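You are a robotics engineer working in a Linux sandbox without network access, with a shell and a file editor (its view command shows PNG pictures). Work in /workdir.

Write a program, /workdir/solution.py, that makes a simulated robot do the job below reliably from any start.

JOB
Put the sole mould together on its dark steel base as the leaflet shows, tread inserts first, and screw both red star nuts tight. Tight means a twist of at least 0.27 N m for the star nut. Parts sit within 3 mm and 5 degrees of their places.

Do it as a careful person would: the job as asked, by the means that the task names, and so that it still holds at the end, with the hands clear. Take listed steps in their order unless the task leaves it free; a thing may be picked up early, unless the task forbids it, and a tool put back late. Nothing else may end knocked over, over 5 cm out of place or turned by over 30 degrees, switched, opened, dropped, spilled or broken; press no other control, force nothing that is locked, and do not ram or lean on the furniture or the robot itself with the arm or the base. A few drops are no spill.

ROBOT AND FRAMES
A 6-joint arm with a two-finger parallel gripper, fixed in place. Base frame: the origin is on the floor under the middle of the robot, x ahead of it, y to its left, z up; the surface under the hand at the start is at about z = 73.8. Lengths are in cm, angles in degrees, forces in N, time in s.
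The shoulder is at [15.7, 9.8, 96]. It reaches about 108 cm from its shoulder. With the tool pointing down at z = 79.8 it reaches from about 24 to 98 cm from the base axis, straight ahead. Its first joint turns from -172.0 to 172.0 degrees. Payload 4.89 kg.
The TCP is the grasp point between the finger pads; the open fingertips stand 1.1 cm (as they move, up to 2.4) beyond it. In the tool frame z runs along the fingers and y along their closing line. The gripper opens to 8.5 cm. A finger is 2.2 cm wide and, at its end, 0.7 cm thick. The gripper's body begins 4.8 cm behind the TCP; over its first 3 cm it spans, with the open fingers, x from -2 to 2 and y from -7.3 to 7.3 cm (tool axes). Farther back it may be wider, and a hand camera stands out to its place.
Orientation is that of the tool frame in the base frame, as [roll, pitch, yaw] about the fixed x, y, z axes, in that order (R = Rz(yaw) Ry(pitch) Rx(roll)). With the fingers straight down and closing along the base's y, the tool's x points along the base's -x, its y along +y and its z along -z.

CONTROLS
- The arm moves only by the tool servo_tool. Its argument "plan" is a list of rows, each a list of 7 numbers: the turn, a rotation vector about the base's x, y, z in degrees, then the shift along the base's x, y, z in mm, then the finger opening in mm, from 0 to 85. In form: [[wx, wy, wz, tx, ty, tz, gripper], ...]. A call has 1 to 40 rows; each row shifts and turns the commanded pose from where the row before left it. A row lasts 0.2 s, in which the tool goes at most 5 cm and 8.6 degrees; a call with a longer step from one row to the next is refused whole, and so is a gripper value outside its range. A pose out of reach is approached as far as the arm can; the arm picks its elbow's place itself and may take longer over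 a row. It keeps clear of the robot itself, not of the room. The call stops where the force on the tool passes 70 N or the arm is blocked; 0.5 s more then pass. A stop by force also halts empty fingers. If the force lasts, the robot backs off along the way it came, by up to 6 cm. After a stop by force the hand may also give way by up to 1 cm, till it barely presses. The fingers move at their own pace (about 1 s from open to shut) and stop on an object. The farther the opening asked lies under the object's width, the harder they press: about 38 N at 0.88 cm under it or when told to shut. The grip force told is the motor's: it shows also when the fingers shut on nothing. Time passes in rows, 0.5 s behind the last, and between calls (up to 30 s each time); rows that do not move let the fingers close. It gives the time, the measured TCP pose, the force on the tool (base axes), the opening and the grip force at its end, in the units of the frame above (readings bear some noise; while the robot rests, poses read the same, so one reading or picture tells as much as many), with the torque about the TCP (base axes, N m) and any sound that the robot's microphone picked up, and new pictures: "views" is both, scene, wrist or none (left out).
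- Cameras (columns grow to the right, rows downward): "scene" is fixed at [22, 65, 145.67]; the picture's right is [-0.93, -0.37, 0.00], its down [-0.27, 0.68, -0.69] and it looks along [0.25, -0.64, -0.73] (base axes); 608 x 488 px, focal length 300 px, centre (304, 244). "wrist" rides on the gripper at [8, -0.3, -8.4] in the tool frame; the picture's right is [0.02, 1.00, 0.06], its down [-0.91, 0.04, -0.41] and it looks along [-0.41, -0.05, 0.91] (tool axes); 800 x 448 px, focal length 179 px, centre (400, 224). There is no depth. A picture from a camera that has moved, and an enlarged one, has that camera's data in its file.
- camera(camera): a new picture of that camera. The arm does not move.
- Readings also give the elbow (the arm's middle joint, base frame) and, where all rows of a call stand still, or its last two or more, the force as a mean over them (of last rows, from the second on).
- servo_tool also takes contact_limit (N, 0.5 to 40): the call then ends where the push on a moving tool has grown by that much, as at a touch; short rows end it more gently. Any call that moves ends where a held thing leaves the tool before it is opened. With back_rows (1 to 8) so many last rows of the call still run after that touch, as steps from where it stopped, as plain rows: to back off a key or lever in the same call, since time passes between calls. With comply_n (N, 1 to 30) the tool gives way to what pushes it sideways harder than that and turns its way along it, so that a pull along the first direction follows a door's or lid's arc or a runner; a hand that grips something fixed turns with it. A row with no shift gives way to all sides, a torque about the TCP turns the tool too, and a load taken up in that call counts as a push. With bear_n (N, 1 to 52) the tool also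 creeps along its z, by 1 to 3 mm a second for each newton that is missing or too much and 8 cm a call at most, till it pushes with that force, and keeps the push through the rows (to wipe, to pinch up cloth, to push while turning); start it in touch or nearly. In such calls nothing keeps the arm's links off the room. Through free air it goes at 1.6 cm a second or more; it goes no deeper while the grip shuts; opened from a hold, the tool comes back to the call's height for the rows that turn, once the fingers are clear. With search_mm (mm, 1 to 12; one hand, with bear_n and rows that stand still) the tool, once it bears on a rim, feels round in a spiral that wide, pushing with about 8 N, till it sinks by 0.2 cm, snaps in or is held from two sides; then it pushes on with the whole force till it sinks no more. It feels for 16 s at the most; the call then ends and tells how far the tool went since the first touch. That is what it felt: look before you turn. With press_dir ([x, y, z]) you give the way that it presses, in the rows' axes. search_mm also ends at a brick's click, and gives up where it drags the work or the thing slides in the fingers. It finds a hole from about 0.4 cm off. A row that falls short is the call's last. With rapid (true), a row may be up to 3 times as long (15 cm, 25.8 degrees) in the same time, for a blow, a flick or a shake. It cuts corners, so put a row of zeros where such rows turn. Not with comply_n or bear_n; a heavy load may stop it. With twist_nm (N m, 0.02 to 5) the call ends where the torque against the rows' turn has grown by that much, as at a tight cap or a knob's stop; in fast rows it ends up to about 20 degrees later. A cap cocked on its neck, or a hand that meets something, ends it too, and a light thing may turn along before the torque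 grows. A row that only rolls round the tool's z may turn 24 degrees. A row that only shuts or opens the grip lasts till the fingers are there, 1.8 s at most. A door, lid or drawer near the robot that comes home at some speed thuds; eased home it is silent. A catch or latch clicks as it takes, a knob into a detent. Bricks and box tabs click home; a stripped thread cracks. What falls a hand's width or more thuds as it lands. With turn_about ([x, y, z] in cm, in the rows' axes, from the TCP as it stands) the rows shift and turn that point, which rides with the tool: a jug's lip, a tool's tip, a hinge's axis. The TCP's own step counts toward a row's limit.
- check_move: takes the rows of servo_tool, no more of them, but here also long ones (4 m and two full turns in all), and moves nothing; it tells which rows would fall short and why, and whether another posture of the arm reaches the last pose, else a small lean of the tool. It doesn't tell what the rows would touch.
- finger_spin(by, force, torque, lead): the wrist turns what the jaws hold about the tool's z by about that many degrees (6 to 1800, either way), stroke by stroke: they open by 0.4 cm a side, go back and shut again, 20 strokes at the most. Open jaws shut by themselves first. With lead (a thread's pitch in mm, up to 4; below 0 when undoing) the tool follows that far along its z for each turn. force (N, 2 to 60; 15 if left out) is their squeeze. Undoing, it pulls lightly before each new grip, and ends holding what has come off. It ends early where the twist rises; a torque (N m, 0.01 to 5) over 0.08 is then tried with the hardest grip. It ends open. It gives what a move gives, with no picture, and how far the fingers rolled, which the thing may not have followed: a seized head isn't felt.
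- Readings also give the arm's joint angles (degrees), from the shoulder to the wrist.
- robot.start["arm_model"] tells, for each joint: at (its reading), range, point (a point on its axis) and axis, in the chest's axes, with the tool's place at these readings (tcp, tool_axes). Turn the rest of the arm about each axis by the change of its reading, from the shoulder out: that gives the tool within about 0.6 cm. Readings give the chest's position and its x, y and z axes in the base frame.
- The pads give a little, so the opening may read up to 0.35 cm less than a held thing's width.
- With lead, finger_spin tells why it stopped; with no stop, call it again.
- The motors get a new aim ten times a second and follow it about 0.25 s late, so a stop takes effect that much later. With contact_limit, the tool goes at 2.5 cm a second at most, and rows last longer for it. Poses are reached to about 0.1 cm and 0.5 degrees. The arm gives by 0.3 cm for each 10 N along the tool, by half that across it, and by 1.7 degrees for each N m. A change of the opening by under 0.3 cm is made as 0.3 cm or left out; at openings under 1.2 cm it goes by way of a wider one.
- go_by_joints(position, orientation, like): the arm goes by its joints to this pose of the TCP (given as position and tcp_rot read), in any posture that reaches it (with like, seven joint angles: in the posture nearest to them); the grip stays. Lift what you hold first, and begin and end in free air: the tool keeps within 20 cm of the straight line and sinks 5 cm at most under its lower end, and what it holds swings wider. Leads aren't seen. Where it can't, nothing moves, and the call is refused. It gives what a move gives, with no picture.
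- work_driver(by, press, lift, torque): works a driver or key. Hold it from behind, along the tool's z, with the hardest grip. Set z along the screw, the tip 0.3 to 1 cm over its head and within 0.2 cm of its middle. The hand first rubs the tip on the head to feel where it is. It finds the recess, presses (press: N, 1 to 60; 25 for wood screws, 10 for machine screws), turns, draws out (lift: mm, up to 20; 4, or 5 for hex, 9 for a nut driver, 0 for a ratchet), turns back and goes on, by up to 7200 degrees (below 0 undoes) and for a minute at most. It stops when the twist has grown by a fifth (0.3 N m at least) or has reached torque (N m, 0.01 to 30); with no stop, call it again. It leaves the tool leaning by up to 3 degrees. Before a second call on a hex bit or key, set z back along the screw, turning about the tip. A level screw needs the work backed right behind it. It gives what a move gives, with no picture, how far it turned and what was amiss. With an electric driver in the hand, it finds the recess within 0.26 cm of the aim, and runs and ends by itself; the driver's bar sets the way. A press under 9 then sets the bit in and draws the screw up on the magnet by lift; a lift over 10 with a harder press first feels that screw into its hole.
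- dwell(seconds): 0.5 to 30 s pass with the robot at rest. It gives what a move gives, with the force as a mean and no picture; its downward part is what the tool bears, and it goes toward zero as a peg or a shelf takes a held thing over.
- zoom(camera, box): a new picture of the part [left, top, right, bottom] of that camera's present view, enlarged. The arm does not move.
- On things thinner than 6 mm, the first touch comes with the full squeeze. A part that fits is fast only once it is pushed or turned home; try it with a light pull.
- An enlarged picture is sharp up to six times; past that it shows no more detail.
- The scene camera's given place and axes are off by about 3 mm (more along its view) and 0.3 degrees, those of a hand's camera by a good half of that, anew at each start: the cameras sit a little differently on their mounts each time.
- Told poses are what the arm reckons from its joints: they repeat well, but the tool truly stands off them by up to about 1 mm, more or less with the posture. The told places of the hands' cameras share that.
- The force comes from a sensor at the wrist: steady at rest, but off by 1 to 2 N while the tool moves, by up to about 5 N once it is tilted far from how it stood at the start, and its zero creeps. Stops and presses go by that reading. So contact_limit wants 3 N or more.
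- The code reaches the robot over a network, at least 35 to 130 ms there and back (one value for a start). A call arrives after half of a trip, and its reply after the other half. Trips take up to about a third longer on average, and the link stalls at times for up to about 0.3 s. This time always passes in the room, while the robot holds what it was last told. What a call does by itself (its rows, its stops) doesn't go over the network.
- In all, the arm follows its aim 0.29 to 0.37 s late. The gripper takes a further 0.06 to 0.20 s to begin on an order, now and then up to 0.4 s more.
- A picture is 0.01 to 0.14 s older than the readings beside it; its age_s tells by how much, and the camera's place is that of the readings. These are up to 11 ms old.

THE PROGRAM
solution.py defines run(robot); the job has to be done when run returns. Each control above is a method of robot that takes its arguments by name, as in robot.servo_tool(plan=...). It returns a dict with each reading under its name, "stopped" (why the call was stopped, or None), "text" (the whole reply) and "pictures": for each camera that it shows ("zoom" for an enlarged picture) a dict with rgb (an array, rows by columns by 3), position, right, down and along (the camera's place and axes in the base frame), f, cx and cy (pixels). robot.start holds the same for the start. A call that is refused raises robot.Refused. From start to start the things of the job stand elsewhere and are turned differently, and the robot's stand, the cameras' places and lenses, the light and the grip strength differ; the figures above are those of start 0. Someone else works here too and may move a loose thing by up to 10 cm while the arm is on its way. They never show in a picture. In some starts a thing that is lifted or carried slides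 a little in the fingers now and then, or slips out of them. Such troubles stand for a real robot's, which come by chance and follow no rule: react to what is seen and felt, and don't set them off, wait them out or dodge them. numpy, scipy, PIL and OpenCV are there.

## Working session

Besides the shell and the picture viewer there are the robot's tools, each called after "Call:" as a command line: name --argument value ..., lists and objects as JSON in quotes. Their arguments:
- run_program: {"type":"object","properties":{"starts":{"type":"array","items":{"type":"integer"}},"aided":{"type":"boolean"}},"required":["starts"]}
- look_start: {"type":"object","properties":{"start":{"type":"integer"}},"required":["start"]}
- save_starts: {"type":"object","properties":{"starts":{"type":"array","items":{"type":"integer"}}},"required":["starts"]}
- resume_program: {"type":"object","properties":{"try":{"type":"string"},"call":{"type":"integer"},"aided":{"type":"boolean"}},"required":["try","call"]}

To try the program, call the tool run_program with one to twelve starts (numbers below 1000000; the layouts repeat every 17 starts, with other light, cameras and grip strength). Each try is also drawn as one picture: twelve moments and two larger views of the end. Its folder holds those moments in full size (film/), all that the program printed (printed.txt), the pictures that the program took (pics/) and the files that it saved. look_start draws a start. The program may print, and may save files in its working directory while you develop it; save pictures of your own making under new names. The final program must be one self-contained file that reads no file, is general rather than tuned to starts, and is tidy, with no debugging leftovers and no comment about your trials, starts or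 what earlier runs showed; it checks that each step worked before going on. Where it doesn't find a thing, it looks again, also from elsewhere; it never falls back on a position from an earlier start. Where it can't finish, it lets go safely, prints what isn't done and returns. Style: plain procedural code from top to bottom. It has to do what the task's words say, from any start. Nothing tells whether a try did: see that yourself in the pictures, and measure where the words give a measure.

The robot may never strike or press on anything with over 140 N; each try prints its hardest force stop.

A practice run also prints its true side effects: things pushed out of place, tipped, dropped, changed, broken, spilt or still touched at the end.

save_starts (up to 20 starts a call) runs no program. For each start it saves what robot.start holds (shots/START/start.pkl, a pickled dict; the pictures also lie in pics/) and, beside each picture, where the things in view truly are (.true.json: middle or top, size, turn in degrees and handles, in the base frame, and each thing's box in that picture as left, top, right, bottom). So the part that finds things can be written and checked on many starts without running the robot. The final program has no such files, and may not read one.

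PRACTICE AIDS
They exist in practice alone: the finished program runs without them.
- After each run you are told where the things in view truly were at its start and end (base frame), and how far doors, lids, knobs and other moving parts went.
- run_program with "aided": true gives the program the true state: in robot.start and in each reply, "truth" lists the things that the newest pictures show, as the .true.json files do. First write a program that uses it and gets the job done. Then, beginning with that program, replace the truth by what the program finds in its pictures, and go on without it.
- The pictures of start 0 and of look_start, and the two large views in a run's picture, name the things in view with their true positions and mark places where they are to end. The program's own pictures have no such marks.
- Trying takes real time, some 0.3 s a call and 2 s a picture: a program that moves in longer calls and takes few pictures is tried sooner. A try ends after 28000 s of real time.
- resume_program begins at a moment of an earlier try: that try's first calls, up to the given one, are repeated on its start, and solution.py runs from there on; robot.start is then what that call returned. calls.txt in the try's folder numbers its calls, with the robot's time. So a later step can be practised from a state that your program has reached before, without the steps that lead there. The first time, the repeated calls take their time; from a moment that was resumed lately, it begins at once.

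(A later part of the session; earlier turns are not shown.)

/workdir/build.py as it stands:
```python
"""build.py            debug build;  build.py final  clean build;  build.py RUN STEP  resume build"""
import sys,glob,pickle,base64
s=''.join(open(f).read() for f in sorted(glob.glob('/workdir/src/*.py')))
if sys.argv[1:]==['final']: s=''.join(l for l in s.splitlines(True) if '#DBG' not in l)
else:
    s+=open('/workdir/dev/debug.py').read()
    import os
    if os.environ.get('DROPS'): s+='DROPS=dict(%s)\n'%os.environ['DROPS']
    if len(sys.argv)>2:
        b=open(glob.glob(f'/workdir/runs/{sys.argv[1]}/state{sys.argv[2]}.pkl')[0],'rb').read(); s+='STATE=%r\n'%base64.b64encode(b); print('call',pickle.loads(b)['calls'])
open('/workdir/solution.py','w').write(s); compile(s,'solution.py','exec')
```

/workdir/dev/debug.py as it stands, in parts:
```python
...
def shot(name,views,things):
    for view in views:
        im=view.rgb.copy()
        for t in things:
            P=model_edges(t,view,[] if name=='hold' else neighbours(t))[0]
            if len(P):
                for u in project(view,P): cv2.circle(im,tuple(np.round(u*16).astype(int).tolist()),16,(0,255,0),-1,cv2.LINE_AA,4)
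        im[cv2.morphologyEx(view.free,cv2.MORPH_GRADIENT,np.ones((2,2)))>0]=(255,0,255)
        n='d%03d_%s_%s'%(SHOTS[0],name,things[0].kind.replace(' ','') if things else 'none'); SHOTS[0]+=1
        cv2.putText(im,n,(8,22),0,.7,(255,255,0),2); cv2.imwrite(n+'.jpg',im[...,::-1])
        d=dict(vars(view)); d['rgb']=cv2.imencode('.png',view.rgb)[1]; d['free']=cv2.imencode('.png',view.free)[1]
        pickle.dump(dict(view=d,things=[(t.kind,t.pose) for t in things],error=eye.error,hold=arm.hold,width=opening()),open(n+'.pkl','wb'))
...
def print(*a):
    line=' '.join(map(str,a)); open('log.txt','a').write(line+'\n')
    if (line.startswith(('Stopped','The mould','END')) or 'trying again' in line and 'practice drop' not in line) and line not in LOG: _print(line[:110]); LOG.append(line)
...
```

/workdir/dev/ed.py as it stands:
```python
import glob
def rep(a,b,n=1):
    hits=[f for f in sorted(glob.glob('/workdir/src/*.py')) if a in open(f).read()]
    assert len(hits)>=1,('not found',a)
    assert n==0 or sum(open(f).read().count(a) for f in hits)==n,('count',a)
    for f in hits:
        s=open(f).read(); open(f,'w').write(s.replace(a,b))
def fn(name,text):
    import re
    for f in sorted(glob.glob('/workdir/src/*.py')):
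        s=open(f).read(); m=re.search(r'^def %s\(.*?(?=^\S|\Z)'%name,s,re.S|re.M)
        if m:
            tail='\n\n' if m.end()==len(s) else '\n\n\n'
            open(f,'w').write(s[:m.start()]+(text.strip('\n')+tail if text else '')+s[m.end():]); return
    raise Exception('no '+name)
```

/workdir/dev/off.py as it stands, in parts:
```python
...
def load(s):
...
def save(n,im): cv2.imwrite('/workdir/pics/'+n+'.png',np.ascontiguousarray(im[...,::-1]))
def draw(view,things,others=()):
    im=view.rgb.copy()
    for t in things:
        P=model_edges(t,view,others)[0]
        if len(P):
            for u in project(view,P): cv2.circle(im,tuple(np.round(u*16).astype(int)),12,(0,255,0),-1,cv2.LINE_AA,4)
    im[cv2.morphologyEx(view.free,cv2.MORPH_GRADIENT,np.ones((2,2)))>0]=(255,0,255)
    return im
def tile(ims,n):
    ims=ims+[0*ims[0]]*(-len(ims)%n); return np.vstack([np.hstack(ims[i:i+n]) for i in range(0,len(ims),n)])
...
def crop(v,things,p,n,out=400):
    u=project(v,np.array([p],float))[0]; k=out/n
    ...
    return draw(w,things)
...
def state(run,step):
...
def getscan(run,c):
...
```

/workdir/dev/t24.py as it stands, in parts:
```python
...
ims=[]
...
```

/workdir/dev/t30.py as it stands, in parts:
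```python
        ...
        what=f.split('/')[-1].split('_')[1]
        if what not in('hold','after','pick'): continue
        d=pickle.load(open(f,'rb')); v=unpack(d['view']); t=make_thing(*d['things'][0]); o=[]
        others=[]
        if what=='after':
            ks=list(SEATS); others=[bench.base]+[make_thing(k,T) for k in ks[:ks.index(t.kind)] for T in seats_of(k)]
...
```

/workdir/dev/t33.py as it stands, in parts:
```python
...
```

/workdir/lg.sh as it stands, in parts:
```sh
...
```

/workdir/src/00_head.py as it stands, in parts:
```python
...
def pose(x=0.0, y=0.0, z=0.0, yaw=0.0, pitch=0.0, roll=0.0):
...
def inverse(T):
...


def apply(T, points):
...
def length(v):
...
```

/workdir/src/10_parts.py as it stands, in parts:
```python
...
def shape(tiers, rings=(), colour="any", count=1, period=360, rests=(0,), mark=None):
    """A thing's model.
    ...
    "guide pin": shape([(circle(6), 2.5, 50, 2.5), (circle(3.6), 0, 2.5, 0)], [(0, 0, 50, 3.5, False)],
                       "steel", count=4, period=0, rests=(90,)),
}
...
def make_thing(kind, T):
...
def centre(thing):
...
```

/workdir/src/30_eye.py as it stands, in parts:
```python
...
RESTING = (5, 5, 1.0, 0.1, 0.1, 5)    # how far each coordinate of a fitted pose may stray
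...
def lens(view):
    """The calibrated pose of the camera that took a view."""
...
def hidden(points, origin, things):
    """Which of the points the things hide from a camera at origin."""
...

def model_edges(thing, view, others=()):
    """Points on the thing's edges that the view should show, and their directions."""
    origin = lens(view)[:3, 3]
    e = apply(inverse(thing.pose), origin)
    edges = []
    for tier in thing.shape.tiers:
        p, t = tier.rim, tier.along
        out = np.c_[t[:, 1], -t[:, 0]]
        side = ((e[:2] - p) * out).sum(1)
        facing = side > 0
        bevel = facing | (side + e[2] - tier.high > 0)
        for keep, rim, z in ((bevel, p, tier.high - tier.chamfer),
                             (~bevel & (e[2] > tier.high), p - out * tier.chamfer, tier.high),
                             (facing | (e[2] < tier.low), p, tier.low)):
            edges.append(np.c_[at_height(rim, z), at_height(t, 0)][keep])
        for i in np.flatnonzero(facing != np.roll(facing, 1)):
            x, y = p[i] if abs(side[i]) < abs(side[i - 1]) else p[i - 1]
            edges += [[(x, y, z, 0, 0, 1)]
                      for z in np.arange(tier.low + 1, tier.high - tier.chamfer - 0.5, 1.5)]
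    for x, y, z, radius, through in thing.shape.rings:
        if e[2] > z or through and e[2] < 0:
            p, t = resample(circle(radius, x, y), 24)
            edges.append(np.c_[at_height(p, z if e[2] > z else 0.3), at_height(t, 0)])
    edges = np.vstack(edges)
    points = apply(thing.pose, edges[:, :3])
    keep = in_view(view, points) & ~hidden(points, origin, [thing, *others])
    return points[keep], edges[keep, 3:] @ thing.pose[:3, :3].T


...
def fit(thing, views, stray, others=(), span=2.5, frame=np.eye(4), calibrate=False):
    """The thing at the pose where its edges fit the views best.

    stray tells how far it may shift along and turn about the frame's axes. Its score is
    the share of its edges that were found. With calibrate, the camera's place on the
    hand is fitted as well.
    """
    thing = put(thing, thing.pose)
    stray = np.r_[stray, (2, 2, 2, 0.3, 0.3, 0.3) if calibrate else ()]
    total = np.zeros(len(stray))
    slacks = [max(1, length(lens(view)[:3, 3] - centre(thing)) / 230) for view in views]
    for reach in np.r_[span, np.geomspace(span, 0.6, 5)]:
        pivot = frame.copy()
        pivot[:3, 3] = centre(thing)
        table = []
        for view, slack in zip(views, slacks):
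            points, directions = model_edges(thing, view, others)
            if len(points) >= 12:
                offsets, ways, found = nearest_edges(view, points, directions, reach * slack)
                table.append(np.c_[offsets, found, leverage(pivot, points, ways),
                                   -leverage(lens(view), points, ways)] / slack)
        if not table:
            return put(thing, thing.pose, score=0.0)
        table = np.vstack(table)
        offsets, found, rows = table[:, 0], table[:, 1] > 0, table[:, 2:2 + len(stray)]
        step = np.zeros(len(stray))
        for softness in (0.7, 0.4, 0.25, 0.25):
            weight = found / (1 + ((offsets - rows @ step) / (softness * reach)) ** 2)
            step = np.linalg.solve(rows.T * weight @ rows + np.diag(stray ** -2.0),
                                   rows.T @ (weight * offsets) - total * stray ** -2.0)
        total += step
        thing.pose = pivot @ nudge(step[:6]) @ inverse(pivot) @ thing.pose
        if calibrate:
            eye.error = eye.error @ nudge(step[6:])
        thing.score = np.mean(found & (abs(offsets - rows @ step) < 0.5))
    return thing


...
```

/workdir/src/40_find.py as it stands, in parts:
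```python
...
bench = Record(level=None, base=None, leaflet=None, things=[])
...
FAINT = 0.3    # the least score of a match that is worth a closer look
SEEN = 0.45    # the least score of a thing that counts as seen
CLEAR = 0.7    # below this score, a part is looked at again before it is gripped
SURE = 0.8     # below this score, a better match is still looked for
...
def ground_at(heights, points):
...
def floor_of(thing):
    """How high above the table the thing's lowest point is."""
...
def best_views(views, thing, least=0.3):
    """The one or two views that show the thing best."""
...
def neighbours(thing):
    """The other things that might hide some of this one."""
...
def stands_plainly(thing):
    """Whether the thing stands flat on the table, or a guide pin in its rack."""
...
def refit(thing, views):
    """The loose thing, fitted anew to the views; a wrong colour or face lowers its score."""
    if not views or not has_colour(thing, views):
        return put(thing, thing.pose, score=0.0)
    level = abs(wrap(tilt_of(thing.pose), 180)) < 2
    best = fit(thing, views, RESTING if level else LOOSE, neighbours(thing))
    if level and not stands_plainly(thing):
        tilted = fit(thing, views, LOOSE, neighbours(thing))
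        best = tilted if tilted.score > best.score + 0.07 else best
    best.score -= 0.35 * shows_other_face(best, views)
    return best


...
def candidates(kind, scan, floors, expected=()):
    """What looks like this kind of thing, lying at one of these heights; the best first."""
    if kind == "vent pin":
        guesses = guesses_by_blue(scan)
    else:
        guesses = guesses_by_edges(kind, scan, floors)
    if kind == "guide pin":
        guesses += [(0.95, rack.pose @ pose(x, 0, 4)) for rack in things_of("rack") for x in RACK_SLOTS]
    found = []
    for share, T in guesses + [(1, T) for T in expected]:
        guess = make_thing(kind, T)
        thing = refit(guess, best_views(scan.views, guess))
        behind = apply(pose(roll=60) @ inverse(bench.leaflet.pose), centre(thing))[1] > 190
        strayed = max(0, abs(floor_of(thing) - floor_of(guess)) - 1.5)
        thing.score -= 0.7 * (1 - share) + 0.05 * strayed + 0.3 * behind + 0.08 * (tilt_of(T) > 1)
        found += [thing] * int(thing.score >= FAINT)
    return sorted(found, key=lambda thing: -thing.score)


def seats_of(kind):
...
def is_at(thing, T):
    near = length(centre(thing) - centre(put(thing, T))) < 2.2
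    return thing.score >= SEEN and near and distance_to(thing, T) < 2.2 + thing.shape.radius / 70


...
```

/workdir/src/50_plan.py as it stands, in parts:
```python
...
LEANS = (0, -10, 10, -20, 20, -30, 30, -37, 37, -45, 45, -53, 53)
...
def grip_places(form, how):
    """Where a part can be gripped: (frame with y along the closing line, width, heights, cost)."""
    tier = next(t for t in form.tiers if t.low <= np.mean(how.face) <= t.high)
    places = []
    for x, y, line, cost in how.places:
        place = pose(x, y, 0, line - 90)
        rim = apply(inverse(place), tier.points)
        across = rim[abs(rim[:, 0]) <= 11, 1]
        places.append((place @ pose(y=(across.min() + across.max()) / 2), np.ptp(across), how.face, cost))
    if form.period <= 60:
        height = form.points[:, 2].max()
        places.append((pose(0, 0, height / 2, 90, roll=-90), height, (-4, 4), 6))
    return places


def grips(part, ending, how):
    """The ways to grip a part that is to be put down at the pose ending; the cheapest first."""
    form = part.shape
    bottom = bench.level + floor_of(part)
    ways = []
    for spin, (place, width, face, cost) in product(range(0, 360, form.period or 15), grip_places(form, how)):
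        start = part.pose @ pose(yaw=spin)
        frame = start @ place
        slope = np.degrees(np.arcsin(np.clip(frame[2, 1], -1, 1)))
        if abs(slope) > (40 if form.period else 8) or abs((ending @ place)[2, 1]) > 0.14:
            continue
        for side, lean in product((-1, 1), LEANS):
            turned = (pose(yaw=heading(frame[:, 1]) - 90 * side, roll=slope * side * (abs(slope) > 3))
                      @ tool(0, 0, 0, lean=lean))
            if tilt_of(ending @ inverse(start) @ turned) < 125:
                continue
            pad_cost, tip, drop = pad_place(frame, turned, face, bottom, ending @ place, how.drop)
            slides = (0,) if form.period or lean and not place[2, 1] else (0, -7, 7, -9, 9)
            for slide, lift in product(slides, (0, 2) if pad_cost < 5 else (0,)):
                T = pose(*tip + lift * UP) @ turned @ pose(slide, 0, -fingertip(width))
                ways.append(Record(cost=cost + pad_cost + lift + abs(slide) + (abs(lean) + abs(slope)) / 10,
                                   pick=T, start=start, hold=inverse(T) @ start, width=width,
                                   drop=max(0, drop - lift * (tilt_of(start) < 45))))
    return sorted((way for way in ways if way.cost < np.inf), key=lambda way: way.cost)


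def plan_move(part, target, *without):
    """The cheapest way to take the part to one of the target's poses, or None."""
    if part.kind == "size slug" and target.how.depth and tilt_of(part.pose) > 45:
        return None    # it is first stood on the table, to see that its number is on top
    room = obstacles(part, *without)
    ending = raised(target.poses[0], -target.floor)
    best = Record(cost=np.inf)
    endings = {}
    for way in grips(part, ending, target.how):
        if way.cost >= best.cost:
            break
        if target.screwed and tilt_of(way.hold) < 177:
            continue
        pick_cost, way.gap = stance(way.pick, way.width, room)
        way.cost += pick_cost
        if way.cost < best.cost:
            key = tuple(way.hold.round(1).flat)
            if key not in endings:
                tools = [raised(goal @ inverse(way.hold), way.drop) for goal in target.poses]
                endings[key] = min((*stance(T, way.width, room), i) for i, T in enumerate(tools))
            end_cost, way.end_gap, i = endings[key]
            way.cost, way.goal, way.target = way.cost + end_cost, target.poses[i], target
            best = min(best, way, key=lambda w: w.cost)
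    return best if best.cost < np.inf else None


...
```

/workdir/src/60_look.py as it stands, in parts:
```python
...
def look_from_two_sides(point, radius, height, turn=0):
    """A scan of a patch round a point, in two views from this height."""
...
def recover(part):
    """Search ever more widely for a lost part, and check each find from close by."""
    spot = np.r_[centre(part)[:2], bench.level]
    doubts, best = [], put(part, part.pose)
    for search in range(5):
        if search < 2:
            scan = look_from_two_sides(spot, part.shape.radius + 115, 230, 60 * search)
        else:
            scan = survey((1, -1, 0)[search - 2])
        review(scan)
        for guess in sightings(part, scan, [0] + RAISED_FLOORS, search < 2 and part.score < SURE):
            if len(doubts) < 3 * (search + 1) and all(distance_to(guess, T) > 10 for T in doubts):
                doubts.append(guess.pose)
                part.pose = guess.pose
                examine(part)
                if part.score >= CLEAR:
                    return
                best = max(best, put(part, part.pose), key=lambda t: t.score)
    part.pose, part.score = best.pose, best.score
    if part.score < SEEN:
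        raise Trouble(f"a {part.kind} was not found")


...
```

View /workdir/pics/t.png

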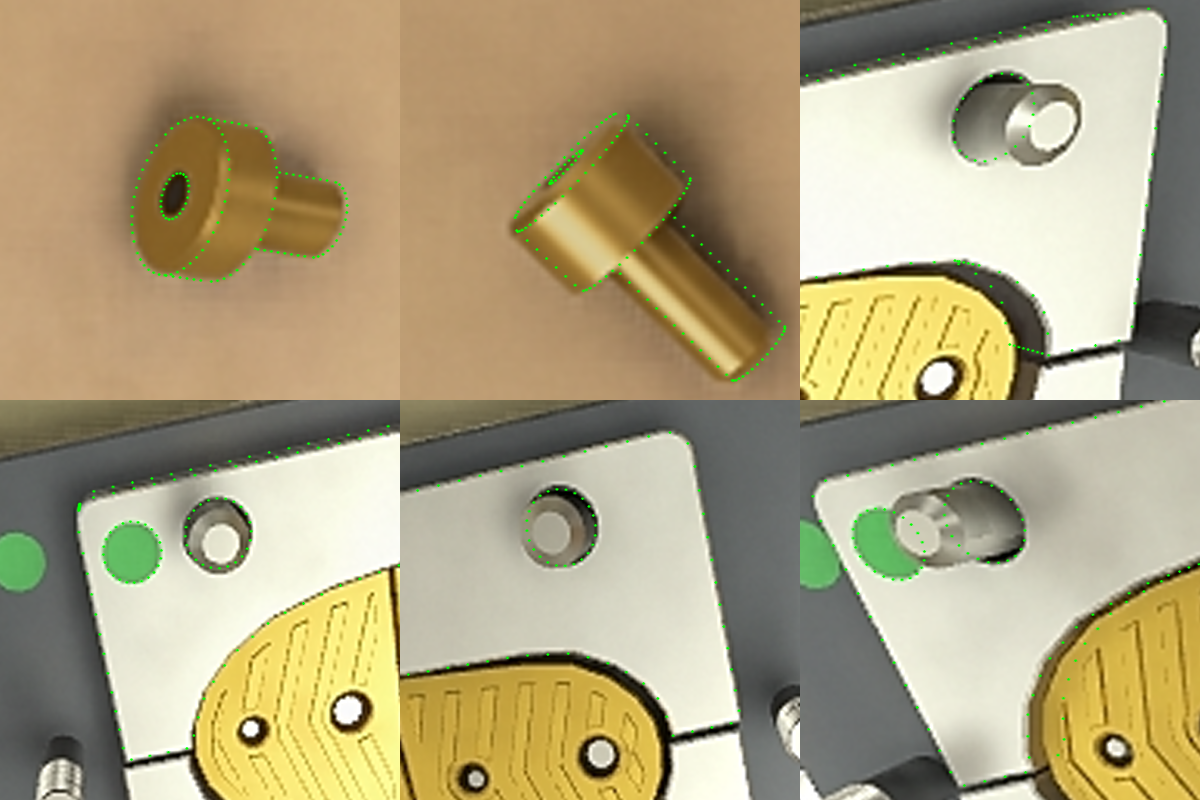

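```bash
cd /workdir/dev && python - <<'EOF'
from ed import *
rep('2.2 + thing.shape.radius / 70','2.2 + thing.shape.radius / 20')
rep('    if level and not stands_plainly(thing):','    if level and best.score < SURE and not stands_plainly(thing):')
rep('scan = look_from_two_sides(spot, part.shape.radius + 115, 230, 60 * search)','scan = look_from_two_sides(spot, part.shape.radius + 115 + 90 * search, 230 + 50 * search, 60 * search)')
EOF
cd ..; DROPS="wall=.3,plate=.3,pin=.4,bush=.6,collar=.4,nut=.6,insert=.7,slug=.9" python build.py
```

```text
(no output)
```

Call:
run_program --starts '[19,20,26,28,30]' --aided true

```text
start 19: the program ran to its end; ended at 2336 s after 1063 calls; force stops 0; side effects: none; picture: runs/023_start19/film.png
truly, at the start (base frame, cm): toe tread insert middle [35.7, 2.2, 74.9], turned 77.0 degrees; waist tread insert middle [34.9, -12.6, 74.9], turned 132.0 degrees; heel tread insert middle [77.2, 27.9, 74.9], turned 148.0 degrees; copper size slug middle [69.4, -34.8, 75.1], turned 62.0 degrees; green dotted mould wall middle [72.9, -62.2, 75.1], turned 166.0 degrees; orange dotted mould wall middle [68.7, -12.9, 75.1], turned -98.0 degrees; mould top plate middle [42.2, -50.4, 75.6], turned 180.0 degrees; guide pin middle [69.6, 23.4, 77.3], turned 179.0 degrees; guide pin middle [69.5, 18.4, 77.3], turned 179.0 degrees; vent pin middle [77.5, 8.3, 75.4], turned 110.0 degrees; sprue bush middle [58.0, 31.2, 76.0], turned 26.0 degrees; clamp collar middle [59.1, -31.9, 74.9], turned -82.0 degrees; guide pin middle [73.5, -40.7, 77.3], turned 179.0 degrees; vent pin middle [66.6, -32.1, 75.4], turned 23.0 degrees; clamp collar middle [63.6, 27.8, 74.9], turned 24.0 degrees; star nut middle [48.8, 11.9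, 75.5], turned 1.0 degrees
truly, at the end (base frame, cm): green dotted mould wall middle [51.5, -15.7, 77.5], turned -91.0 degrees; orange dotted mould wall middle [57.3, -15.8, 77.5], turned -91.0 degrees; mould top plate middle [54.3, -15.7, 79.4], turned 89.0 degrees; guide pin middle [50.1, -8.7, 77.5], turned 139.0 degrees; guide pin middle [58.9, -8.9, 77.5], turned 78.0 degrees; vent pin middle [54.5, -10.5, 79.2], turned 29.0 degrees; sprue bush middle [54.3, -15.7, 80.1], turned -44.0 degrees; guide pin middle [58.7, -22.9, 77.5], turned -167.0 degrees; guide pin middle [49.9, -22.7, 77.5], turned -125.0 degrees; vent pin middle [54.2, -20.9, 79.2], turned -80.0 degrees; clamp collar middle [54.2, -26.9, 79.5], turned -33.0 degrees; star nut middle [54.6, -4.7, 80.9], turned 118.0 degrees; star nut middle [54.2, -26.9, 81.0], turned -20.0 degrees; mould leaflet middle [86.6, -19.2, 87.7], turned -91.0 degrees
star nut: it has shifted too far in the fingers; trying again
The mould is assembled and both star nuts are tight.
END calls 1063 real 2155 cpu 396 MB 286

start 20: the program ran to its end; ended at 2380 s after 978 calls; force stops 0; side effects: none; picture: runs/023_start20/film.png
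truly, at the start (base frame, cm): toe tread insert middle [72.4, 42.3, 75.3], turned -23.0 degrees; waist tread insert middle [88.9, 28.5, 75.3], turned 77.0 degrees; heel tread insert middle [46.1, 38.9, 75.3], turned 36.0 degrees; copper size slug middle [68.6, -15.6, 75.5], turned -53.0 degrees; green dotted mould wall middle [61.7, -35.1, 75.5], turned 111.0 degrees; orange dotted mould wall middle [57.7, 24.0, 75.5], turned -76.0 degrees; mould top plate middle [38.1, -34.7, 76.0], turned -114.0 degrees; guide pin middle [71.6, 32.5, 77.7], turned 179.0 degrees; guide pin middle [71.5, 27.5, 77.7], turned 179.0 degrees; vent pin middle [66.7, 35.4, 75.8], turned -73.0 degrees; sprue bush middle [66.5, -3.6, 76.4], turned 55.0 degrees; clamp collar middle [49.8, 29.7, 75.3], turned 109.0 degrees; guide pin middle [75.6, -31.6, 77.7], turned 179.0 degrees; guide pin middle [75.5, -36.6, 77.7], turned 179.0 degrees; vent pin middle [66.5, -47.1, 75.5], turned -160.0 degrees; clamp collar middle [47.2, 4.2, 75.3], turned -15.0 degrees
truly, at the end (base frame, cm): green dotted mould wall middle [53.6, -6.6, 77.9], turned -90.0 degrees; orange dotted mould wall middle [59.4, -6.8, 77.9], turned -91.0 degrees; mould top plate middle [56.5, -6.9, 79.8], turned -91.0 degrees; guide pin middle [52.2, 0.3, 77.9], turned 147.0 degrees; guide pin middle [61.0, 0.1, 77.9], turned 149.0 degrees; vent pin middle [56.6, -1.7, 79.6], turned -145.0 degrees; sprue bush middle [56.5, -6.9, 80.5], turned 63.0 degrees; clamp collar middle [56.3, -17.8, 79.9], turned 64.0 degrees; guide pin middle [60.8, -13.9, 77.9], turned 179.0 degrees; guide pin middle [52.0, -13.7, 77.9], turned -152.0 degrees; vent pin middle [56.4, -12.1, 79.6], turned -89.0 degrees; clamp collar middle [56.7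, 4.3, 79.9], turned -12.0 degrees; star nut middle [56.6, 4.3, 81.4], turned 113.0 degrees; star nut middle [56.3, -17.9, 81.4], turned -6.0 degrees; mould leaflet middle [87.3, 1.2, 88.1], turned -94.0 degrees
size slug: the fingers did not close on it; trying again
size slug: there is no room to grip it; trying again
The mould is assembled and both star nuts are tight.
END calls 978 real 2314 cpu 595 MB 286

start 26: the program ran to its end; ended at 1467 s after 684 calls; force stops 0; side effects: none; picture: runs/023_start26/film.png
truly, at the start (base frame, cm): toe tread insert middle [38.8, 24.4, 74.2], turned -137.0 degrees; waist tread insert middle [76.0, 42.4, 74.2], turned 40.0 degrees; heel tread insert middle [69.0, -2.9, 74.2], turned 47.0 degrees; copper size slug middle [65.8, 9.0, 74.4], turned -101.0 degrees; green dotted mould wall middle [83.6, -50.2, 74.4], turned 81.0 degrees; orange dotted mould wall middle [54.3, 30.2, 74.4], turned -57.0 degrees; mould top plate middle [34.9, -11.2, 74.9], turned 130.0 degrees; guide pin middle [68.8, 32.3, 76.6], turned 179.0 degrees; guide pin middle [68.8, 27.3, 76.6], turned 179.0 degrees; sprue bush middle [69.8, 47.1, 75.3], turned 126.0 degrees; clamp collar middle [32.0, 7.6, 74.2], turned 81.0 degrees; guide pin middle [73.3, -31.7, 76.6], turned 179.0 degrees; guide pin middle [73.2, -36.7, 76.6], turned 179.0 degrees; vent pin middle [68.3, -13.4, 74.7], turned -42.0 degrees; clamp collar middle [60.8, -26.5, 74.2], turned -161.0 degrees; star nut middle [81.9, 29.0, 74.8], turned -169.0 degrees
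truly, at the end (base frame, cm): green dotted mould wall middle [51.1, -7.1, 76.8], turned -91.0 degrees; orange dotted mould wall middle [56.9, -7.1, 76.8], turned -90.0 degrees; mould top plate middle [54.0, -7.0, 78.7], turned 89.0 degrees; guide pin middle [49.6, 0.0, 76.8], turned 48.0 degrees; guide pin middle [58.4, -0.1, 76.8], turned -70.0 degrees; vent pin middle [54.0, -12.1, 78.5], turned -79.0 degrees; sprue bush middle [54.0, -6.9, 79.4], turned 37.0 degrees; guide pin middle [58.3, -14.1, 76.8], turned 179.0 degrees; guide pin middle [49.5, -14.0, 76.8], turned -166.0 degrees; vent pin middle [54.0, -1.8, 78.5], turned -87.0 degrees; clamp collar middle [53.9, -18.1, 78.8], turned -143.0 degrees; star nut middle [53.9, -18.2, 80.3], turned -70.0 degrees; star nut middle [54.1, 4.0, 80.3], turned 179.0 degrees; mould leaflet middle [85.8, -10.6, 87.0], turned -91.0 degrees
heel insert: the fingers did not close on it; trying again
The mould is assembled and both star nuts are tight.
END calls 684 real 1277 cpu 140 MB 270

start 28: the program ran to its end; ended at 2383 s after 1089 calls; force stops 0; side effects: none; picture: runs/023_start28/film.png
truly, at the start (base frame, cm): toe tread insert middle [43.6, 62.6, 74.5], turned 16.0 degrees; waist tread insert middle [33.8, 57.9, 74.5], turned -131.0 degrees; heel tread insert middle [60.8, 28.7, 74.5], turned 112.0 degrees; copper size slug middle [43.1, 44.3, 74.7], turned 3.0 degrees; green dotted mould wall middle [92.6, -25.4, 74.7], turned 71.0 degrees; orange dotted mould wall middle [38.8, 27.4, 74.7], turned -78.0 degrees; mould top plate middle [41.1, -32.2, 75.2], turned 176.0 degrees; guide pin middle [65.0, 50.3, 76.9], turned -173.0 degrees; guide pin middle [65.5, 45.4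, 76.9], turned -173.0 degrees; vent pin middle [48.9, 36.6, 75.0], turned 69.0 degrees; sprue bush middle [66.4, 24.5, 75.6], turned -16.0 degrees; clamp collar middle [53.8, 63.9, 74.5], turned 21.0 degrees; guide pin middle [77.3, -12.7, 76.9], turned -173.0 degrees; guide pin middle [77.9, -17.6, 76.9], turned -173.0 degrees; vent pin middle [54.1, -12.5, 75.0], turned -23.0 degrees; clamp collar middle [71.5, -18.9, 74.5], turned 61.0 degrees
truly, at the end (base frame, cm): green dotted mould wall middle [52.3, 9.1, 77.1], turned -83.0 degrees; orange dotted mould wall middle [58.1, 9.7, 77.1], turned -83.0 degrees; mould top plate middle [55.0, 9.4, 79.0], turned 97.0 degrees; guide pin middle [49.9, 15.9, 77.1], turned 153.0 degrees; guide pin middle [58.7, 16.9, 77.1], turned 173.0 degrees; vent pin middle [54.4, 14.6, 78.8], turned -33.0 degrees; sprue bush middle [55.0, 9.4, 79.7], turned -43.0 degrees; clamp collar middle [56.4, -1.6, 79.1], turned 5.0 degrees; guide pin middle [66.5, -2.6, 76.5], turned 119.0 degrees; guide pin middle [51.5, 2.0, 77.1], turned -160.0 degrees; vent pin middle [55.6, 4.3, 78.8], turned -60.0 degrees; star nut middle [56.4, -1.6, 80.6], turned 117.0 degrees; star nut middle [53.8, 20.4, 80.6], turned 131.0 degrees; mould leaflet middle [83.4, 12.2, 87.3], turned -86.0 degrees
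heel insert: it could not be lifted; trying again
heel insert: the arm was stopped on its way: stopped in row 5: the held thing left the tool; the commanded pos
guide pin: it is no longer where it was; trying again
guide pin: there is no room to grip it; trying again
Stopped FAILED guide pin the guide pin could not be put in its seat calls 553
orange wall: there is no room to grip it; trying again
The mould is assembled and both star nuts are tight.
END calls 1089 real 2142 cpu 466 MB 279

start 30: the program ran to its end; ended at 1688 s after 798 calls; force stops 0; side effects: none; picture: runs/023_start30/film.png
truly, at the start (base frame, cm): toe tread insert middle [38.4, 19.3, 73.6], turned -164.0 degrees; waist tread insert middle [50.6, 38.9, 73.6], turned -1.0 degrees; heel tread insert middle [74.2, -19.3, 73.6], turned 100.0 degrees; copper size slug middle [70.9, -13.2, 73.8], turned 84.0 degrees; green dotted mould wall middle [67.7, -41.1, 73.8], turned 74.0 degrees; orange dotted mould wall middle [56.1, 10.9, 73.8], turned -7.0 degrees; mould top plate middle [48.2, -27.0, 74.3], turned -39.0 degrees; guide pin middle [70.7, 32.7, 76.0], turned -177.0 degrees; guide pin middle [71.0, 27.7, 76.0], turned -177.0 degrees; vent pin middle [57.6, 41.7, 73.8], turned -103.0 degrees; sprue bush middle [50.7, 17.9, 74.7], turned 162.0 degrees; clamp collar middle [82.8, 18.0, 73.6], turned 103.0 degrees; vent pin middle [66.8, -26.4, 74.1], turned -11.0 degrees; clamp collar middle [65.1, 48.2, 73.6], turned 99.0 degrees; star nut middle [61.1, 33.7, 74.2], turned -124.0 degrees; star nut middle [54.5, 26.8, 74.2], turned 72.0 degrees
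truly, at the end (base frame, cm): green dotted mould wall middle [55.4, -7.5, 76.2], turned -87.0 degrees; orange dotted mould wall middle [61.2, -7.3, 76.2], turned -87.0 degrees; mould top plate middle [58.3, -7.5, 78.1], turned -87.0 degrees; guide pin middle [53.5, -0.7, 76.2], turned 151.0 degrees; guide pin middle [62.4, -0.3, 76.2], turned 150.0 degrees; vent pin middle [58.5, -12.6, 77.9], turned 14.0 degrees; sprue bush middle [58.3, -7.4, 78.8], turned 46.0 degrees; guide pin middle [63.1, -14.2, 76.2], turned -177.0 degrees; guide pin middle [54.3, -14.7, 76.2], turned -163.0 degrees; vent pin middle [58.0, -2.2, 77.9], turned -53.0 degrees; clamp collar middle [58.9, -18.6, 78.2], turned 40.0 degrees; star nut middle [58.9, -18.6, 79.7], turned -124.0 degrees; star nut middle [57.7, 3.6, 79.7], turned -175.0 degrees; mould leaflet middle [89.6, -5.9, 86.4], turned -87.0 degrees
collar: the fingers did not close on it; trying again
The mould is assembled and both star nuts are tight.
END calls 798 real 1487 cpu 215 MB 274
```

```bash
cd /workdir && cat > dev/hid.py <<'EOF'
from off import *
import re
for run in sys.argv[1:]:
    run=run.rstrip('/').split('/')[-1]; last={}
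    for c in sorted(int(re.search(r'statec(\d+)',f)[1]) for f in glob.glob(f'/workdir/runs/{run}/statec*.pkl')):
        for t in pickle.load(open(f'/workdir/runs/{run}/statec{c}.pkl','rb'))['truth'] or []:
            if 'insert' in t['name'] or 'slug' in t['name']: last[t['name'][:5]]=t
    state(run,'c%d'%c)
    print(run,open(f'/workdir/runs/{run}/log.txt').read().count('DROP'),'drops',[(k,apply(inverse(bench.base.pose),np.array(t['centre'])*10).round().astype(int).tolist(),t['tilt']) for k,t in last.items()])
EOF
cd dev; python hid.py ../runs/023*; cd ..; F='^ over\|^ hold\|^ after\|^ down\|close look 0.[89]\|close look 1\|gripped.* [3-9][0-9]\.[0-9] \['; ./lg.sh 023_start28 "step 6" 44 120| grep -v "$F"; echo; ./lg.sh 023_start20 "^size slug" 40 120| grep -v "$F"
```

```text
023_start19 10 drops [('toe t', [59, 1, 5], 0), ('waist', [4, 1, 5], 0), ('heel ', [-53, 0, 5], 0), ('coppe', [4, 0, 7], 0)]
023_start20 8 drops [('toe t', [58, 1, 5], 0), ('waist', [4, 0, 5], 0), ('heel ', [-53, 0, 5], 0), ('coppe', [3, 0, 8], 90)]
023_start26 8 drops [('toe t', [58, 0, 6], 0), ('waist', [5, 0, 6], 0), ('heel ', [-53, 0, 6], 0), ('coppe', [4, 0, 8], 0)]
023_start28 11 drops [('toe t', [58, 2, 5], 0), ('waist', [4, 0, 5], 0), ('heel ', [-54, 0, 5], 0), ('coppe', [5, 1, 7], 0)]
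023_start30 7 drops [('toe t', [58, 0, 5], 0), ('waist', [4, 0, 5], 0), ('heel ', [-53, -1, 5], 0), ('coppe', [4, 0, 7], 0)]
== step 6 calls 553 real 1044 cpu 324 MB 279
guide pin @ 553 at [649 503 771] tilt 0 cost 2.2 pick [649 503 798 37 0 0] put [499 158 800 6.5 0 0]
== step 7 calls 571 real 1070 cpu 325 MB 279
guide pin @ 571 at [778 -176 770] tilt 0 cost 2.2 pick [778 -176 798 -23 0 0] put [515 19.4 800 -8.5 0 0]
 c598 inspect waist insert 0.85 [-0.1 -0.2 0.7]
 inspect heel insert 0.89 [-0.2 0.3 0.8]
 inspect toe insert 0.92 [0.4 -0.1 1.2]
 inspect size slug 0.8 [-0.3 0.1 0.7]
 inspect guide pin 0.76 [0.1 0.4 0.4]
 inspect guide pin 0.84 [0.2 0.5 0.2]
 inspect guide pin 0.93 [-0.2 0.5 0.5]
== step 8 calls 598 real 1099 cpu 327 MB 279
orange wall @ 598 at [395 277 747] tilt 0 cost 7.4 pick [395 290 768 102 0 0] put [588 113 792 97 0 0]
 DROP 9 of 12
 c615 c619 examine [(84 9 11.1) (83 10 24) (82 10 24)]
orange wall: there is no room to grip it
 c623 examine [(85 9 25) (85 9 25) (83 10 24)]
orange wall @ 623 at [524 132 781] tilt 9 cost 13.2 pick [535 91 805 -78 0 8.7] put [598 58 793 -83 2.2 0]
 c656 examine [(89 0 24) (89 0 24) (88 0 24)]
== step 9 calls 656 real 1268 cpu 396 MB 279
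green wall @ 656 at [934 -258 747] tilt 0 cost 11.4 pick [922 -300 768 -109 0 0] put [506 134 792 97 0 0]

size slug @ 149 at [686 -155 755] tilt 0 cost 5.2 pick [686 -155 778 -30 0 0] put [565 -71 802 -15.8 0 0]
 DROP 6 of 7
 c166 c170 examine [(69 0 24) (64 22 27) (62 7 21)]
 c174 examine [(34 26 11) (34 28 10.9) (33 26 11.4)]
 c178 examine [(53 33 6.7) (51 18 7.8) (50 32 6.9)]
 c182 c186 examine [(81 95 25) (70 0 24) (59 0 28)]
size slug @ 186 at [563 -71 782] tilt 95 cost 5.1 pick [563 -71 807 -3.1 0 0] put [518 -445 781 -56 -5.2 0.9]
 !! stopped 195 row 1: the held thing left the tool
 gripped 0.0 of 16.0 0.1 [-2 -0.1 10.1]
size slug: the fingers did not close on it
 c201 c205 examine [(43 30 8.3) (32 28 10.2)]
 c209 examine [(43 29 8.6) (33 32 8.3) (32 26 11.5)]
 c213 examine [(77 95 23) (70 0 24) (61 22 28)]
size slug: there is no room to grip it
 c217 examine [(92 32 14.7) (76 95 23) (67 0 24)]
size slug: there is no room to grip it
 c221 examine [(92 31 14.7) (65 0 24) (58 1 25)]
size slug: there is no room to grip it
 c225 examine [(92 31 14.7) (67 0 24) (58 0 28)]
size slug: there is no room to grip it
 c229 examine [(92 31 14.9) (70 0 24) (54 0 28)]
size slug: there is no room to grip it
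 c233 examine [(92 31 14.6) (72 0 24) (59 0 28)]
size slug: there is no room to grip it
 c237 examine [(75 0 24) (62 1 25) (48 0 32)]
== step 4 calls 237 real 673 cpu 291 MB 275
guide pin @ 237 at [715 276 779] tilt 0 cost 2.1 pick [715 276 806 14.2 0 0] put [610 2.5 808 -15.8 0 0]
== step 5 calls 256 real 698 cpu 292 MB 275
guide pin @ 256 at [756 -315 779] tilt 0 cost 2.2 pick [756 -315 806 -31 0 0] put [608 -138 808 -31 0 0]
```

```bash
cd /workdir && F='^ over\|^ hold\|^ after\|^ down\|close look 0.[89]\|close look 1\|gripped.* [3-9][0-9]\.[0-9] \['; ./lg.sh 023_start28 "step 5" 30 120| grep -v "$F"; cd dev; cat > vc.py <<'EOF'
from off import *
# vc.py run:call:kind[:mm]  crops round the true place of the nearest such thing
ims=[]
for a in sys.argv[1:]:
    run,c,kind,*mm=a.split(':'); sc=getscan(run,int(c)); t=min([t for t in sc.truth if kind in t['name']],key=lambda t:length(np.array(t['centre'][:2])*10-(sc.low+sc.high)/2)); p=np.array(t['centre'])*10
    print(a,p,apply(inverse(bench.base.pose),p),t['tilt'])
    for v in sc.views[:2]: ims.append(crop(v,[],p,int(v.f/length(lens(v)[:3,3]-p)*int((mm+[60])[0])),300))
save('t',tile(ims,4))
EOF
python vc.py 023_start20:170:slug 023_start20:237:slug $(ls ../runs/023_start28/statec*.pkl | sed 's/.*statec//; s/.pkl//' | sort -n | awk '$1<=553' | tail -1 | sed 's/.*/023_start28:&:guide:140/')
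```

```text
== step 5 calls 372 real 611 cpu 133 MB 272
guide pin @ 372 at [773 -127 771] tilt 0 cost 6.0 pick [772 -129 798 82 -10 0] put [600 30 800 -8.5 -10 0]
 DROP 9 of 15
 c390 c394 examine [(66 91 -0.6) (53 0 22) (52 0 22)]
 c398 examine [(32 87 34)]
 c402 examine [(48 99 -4.2) (47 96 1.1) (46 90 35)]
 c406 c410 examine [(36 103 28) (34 108 26) (33 75 29)]
 c414 examine [(40 86 61) (37 78 27) (36 91 21)]
 c418 examine [(35 0 6) (34 0 10) (33 0 22)]
 c439 c443 examine [(38 83 73) (35 48 38) (32 0 20)]
 c447 examine [(32 108 9.3) (30 54 51)]
 c468 c472 examine [(32 93 71)]
 c476 examine [(37 0 22) (36 87 21) (36 0 10)]
 c480 examine [(31 108 12) (30 0 6.1) (30 99 13.1)]
 c501 c505 examine [(54 2 26) (54 3 17.8) (53 2 22)]
 c509 examine [(86 0 5.9) (82 0 22) (80 0 10)]
guide pin @ 509 at [497 159 772] tilt 0 cost 2.2 pick [497 159 800 6.5 0 0] put [602 29 800 -8.5 0 0]
 close look 0.52 [-12.5 -19.7 -25] [88 9.8 -0.1]
guide pin: it is no longer where it was
 c517 examine [(90 88 0.8)]
guide pin: there is no room to grip it
 c521 examine [(85 85 0.6)]
guide pin: there is no room to grip it
 c525 examine [(88 83 0.3)]
guide pin: there is no room to grip it
 c529 examine [(84 85 2.2)]
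guide pin: there is no room to grip it
 c533 examine [(87 83 0.8) (31 0 22)]
023_start20:170:slug [563. -71. 780.] [ 4.07 -1.55  7.63] 90
023_start20:237:slug [564. -71. 780.] [ 4.05 -0.55  7.63] 90
023_start28:553:guide:140 [587. 169. 771.] [-70.45  44.8    6.71] 0
```

View /workdir/pics/t.png

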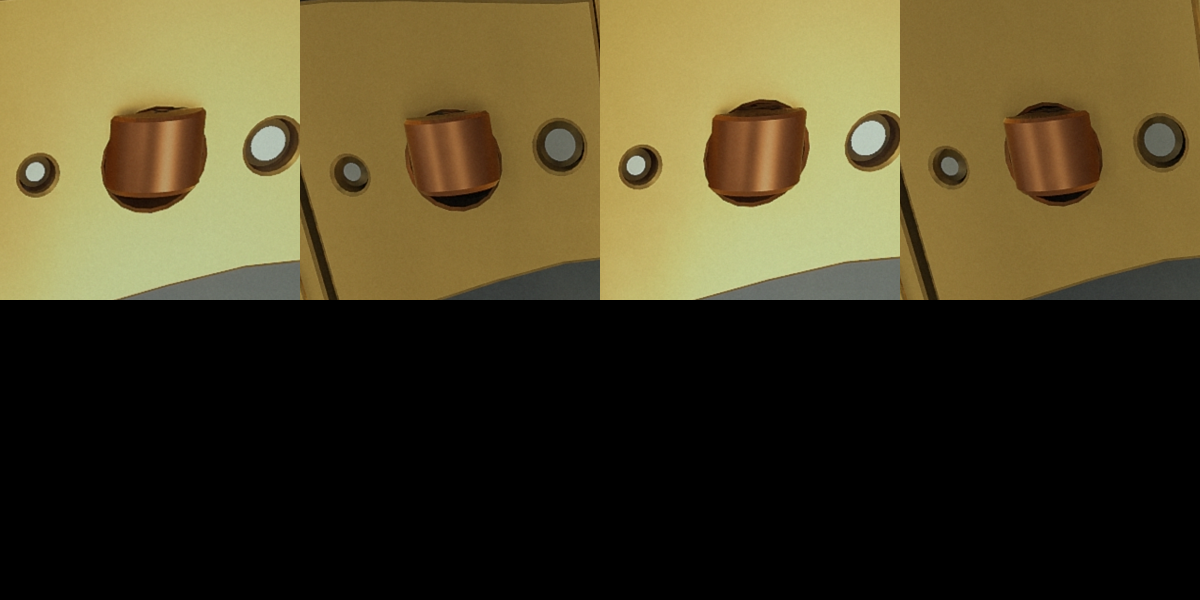

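```bash
cd /workdir/runs/023_start28 && ls d*examine_guidepin.jpg | tr '\n' ' ' | cut -c1-1500; cd ../../dev; cat > t31.py <<'EOF'
from off import *
ims=[]
for c,nxt in ((509,None),(517,521)):
    if nxt: getscan('023_start28',nxt); T=min([t for t in bench.things if t.kind=='guide pin' and not t.placed],key=lambda t:length(centre(t)[:2]-(490,150))).pose
    sc=getscan('023_start28',c)
    if not nxt: T=seats_of('guide pin')[2]
    g=refit(make_thing('guide pin',T),sc.views); p=centre(g); print(g.score,[len(model_edges(g,v,neighbours(g))[0]) for v in sc.views],[len(model_edges(g,v)[0]) for v in sc.views],[fit(g,[v],RESTING,neighbours(g)).score for v in sc.views],len(best_views(sc.views,g)))
    for v in sc.views: ims.append(crop(v,[g],p,int(v.f/length(lens(v)[:3,3]-p)*90),300))
save('t',tile(ims,4))
EOF
python t31.py
```

```text
d060_examine_guidepin.jpg d061_examine_guidepin.jpg d062_examine_guidepin.jpg d063_examine_guidepin.jpg d064_examine_guidepin.jpg d065_examine_guidepin.jpg d066_examine_guidepin.jpg d067_examine_guidepin.jpg d068_examine_guidepin.jpg d069_examine_guidepin.jpg d070_examine_guidepin.jpg d071_examine_guidepin.jpg d072_examine_guidepin.jpg d073_examine_guidepin.jpg d074_examine_guidepin.jpg d075_examine_guidepin.jpg d076_examine_guidepin.jpg d077_examine_guidepin.jpg d078_examine_guidepin.jpg d079_examine_guidepin.jpg d080_examine_guidepin.jpg d081_examine_guidepin.jpg d082_examine_guidepin.jpg d083_examine_guidepin.jpg d084_examine_guidepin.jpg d085_examine_guidepin.jpg d087_examine_guidepin.jpg d088_examine_guidepin.jpg d089_examine_guidepin.jpg d090_examine_guidepin.jpg d091_examine_guidepin.jpg d092_examine_guidepin.jpg d093_examine_guidepin.jpg d094_examine_guidepin.jpg d095_examine_guidepin.jpg d096_examine_guidepin.jpg d097_examine_guidepin.jpg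 d098_examine_guidepin.jpg d099_examine_guidepin.jpg d100_examine_guidepin.jpg d101_examine_guidepin.jpg d102_examine_guidepin.jpg d103_examine_guidepin.jpg d104_examine_guidepin.jpg d105_examine_guidepin.jpg d106_examine_guidepin.jpg 
0.8588235294117647 [86, 0] [116, 19] [np.float64(0.8372093023255814), 0.0] 1
0.9433962264150944 [31, 23] [144, 143] [np.float64(1.0), np.float64(1.0)] 2
```

View /workdir/pics/t.png

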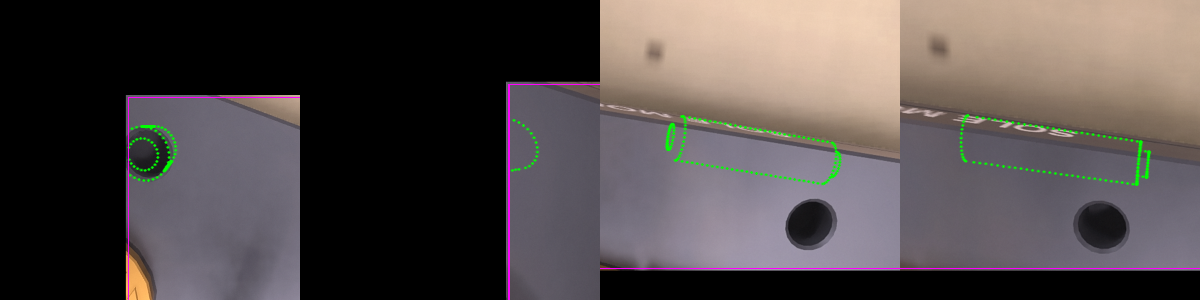

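```bash
cd /workdir/dev && python - <<'EOF'
from ed import *
rep('def model_edges(thing, view, others=()):','def model_edges(thing, view):')
rep('~hidden(points, origin, [thing, *others])','~hidden(points, origin, [thing])')
rep('''        table = []
        for view, slack in zip(views, slacks):
            points, directions = model_edges(thing, view, others)
''','''        table, whole = [], 0
        for view, slack in zip(views, slacks):
            points, directions = model_edges(thing, view)
            shown = ~hidden(points, lens(view)[:3, 3], others)
            points, directions, whole = points[shown], directions[shown], whole + len(points)
''')
rep('''        thing.score = np.mean(found & (abs(offsets - rows @ step) < 0.5))''','''        thing.score = np.sum(found & (abs(offsets - rows @ step) < 0.5)) / max(len(found), 0.45 * whole)''')
rep('''    the share of its edges that were found. With calibrate, the camera's place on the
    hand is fitted as well.''','''    the share of its edges that were found; the others may hide about half of them. With
    calibrate, the camera's place on the hand is fitted as well.''')
rep('period=0, rests=(90,))','period=0, rests=(90, 0))')
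rep('''        thing = refit(guess, best_views(scan.views, guess))
''','''        views = best_views(scan.views, guess)
        thing = refit(guess, views)
''')
rep('''        found += [thing] * int(thing.score >= FAINT)''','''        if len(views) < 2 and not stands_plainly(thing):
            thing.score = min(thing.score, CLEAR - 0.1)
        found += [thing] * int(thing.score >= FAINT)''')
rep('def grips(part, ending, how):','def grips(part, ending, how, room):')
rep('grips(part, ending, target.how)','grips(part, ending, target.how, room)')
rep('''    bottom = bench.level + floor_of(part)
    ways = []''','''    ways = []''')
rep('''            continue
        for side, lean in product((-1, 1), LEANS):''','''            continue
        beside = apply(frame, [(0, -width / 2 - 5, 0), (0, width / 2 + 5, 0)])
        bottom = max(bench.level + floor_of(part), *ground_at(room.tight, beside) - width * abs(frame[2, 1]))
        for side, lean in product((-1, 1), LEANS):''')
rep('''        height = form.points[:, 2].max()
        places.append((pose(0, 0, height / 2, 90, roll=-90), height, (-4, 4), 6))''','''        height, end = form.points[:, 2].max(), max(4, round(form.tiers[-1].outline.max()))
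        places.append((pose(0, 0, height / 2, 90, roll=-90), height, (-end, end), 6))''')
rep('''    return thing.score >= SEEN and near and''','''    least = SURE if thing.kind == "size slug" else SEEN    # its hole alone looks much like the slug
    return thing.score >= least and near and''')
EOF
sed -i "s/model_edges(t,view,others)/model_edges(t,view)/" off.py; sed -i "s/model_edges(t,view,\[\] if name=='hold' else neighbours(t))/model_edges(t,view)/" debug.py
python t33.py 023_start28:{390,509,517}:guide; python t24.py 023_start20:{170,217,237}:slug; for r in ../runs/01[5-9]* ../runs/02*; do sed -n '/^size slug t/,/^== step 4/p' $r/log.txt 2>/dev/null| grep after | tail -1 | awk '{printf $2" "}'; done
```

```text
023_start28:390:guide 2 [(0.95, 0, 0, [664.0, -26.0]), (0.7, 0, 18, [587.0, 166.0]), (0.6, 0, 26, [588.0, 165.0]), (0.41, 89, 34, [558.0, 49.0])] [False, False, False, False]
023_start28:509:guide 1 [(0.86, 0, 6, [497.0, 159.0]), (0.6, 0, 14, [497.0, 159.0]), (0.6, 0, 22, [497.0, 159.0]), (0.54, 96, -4, [494.0, 223.0])] [False, False, True, False]
023_start28:517:guide 1 [(0.31, 88, 1, [486.0, 140.0])] [False, False, False, False]
023_start20:170:slug 4 [(0.69, 0, 24), (0.64, 22, 27), (0.6, 23, 27), (0.58, 15, 33)]
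None
  plan s 24 [('base', [565.0, -67.0, 760.0])]
023_start20:217:slug 4 [(0.76, 95, 23), (0.67, 0, 24), (0.66, 22, 28), (0.62, 10, 34)]
('cost 22.2', array([567.3 , -58.56, 808.08, -95.22,   9.97,  -4.64]), 13, 6, array([ 502.67, -438.06,  780.8 ,  -26.24,   -4.18,   -0.  ]), 0)
  plan s 6 [('base', [565.0, -67.0, 760.0])]
023_start20:237:slug 4 [(0.75, 0, 24), (0.54, 12, 36), (0.51, 12, 34), (0.48, 0, 32)]
None
  plan s 24 [('base', [565.0, -67.0, 760.0])]
0.93 0.98 0.98 1.0 0.98 0.93 0.98 1.0 0.98 0.95 1.0 1.0 0.98 0.98 0.98 1.0 0.98 1.0 1.0 1.0 0.95 1.0 1.0 0.95 0.95 1.0 
```

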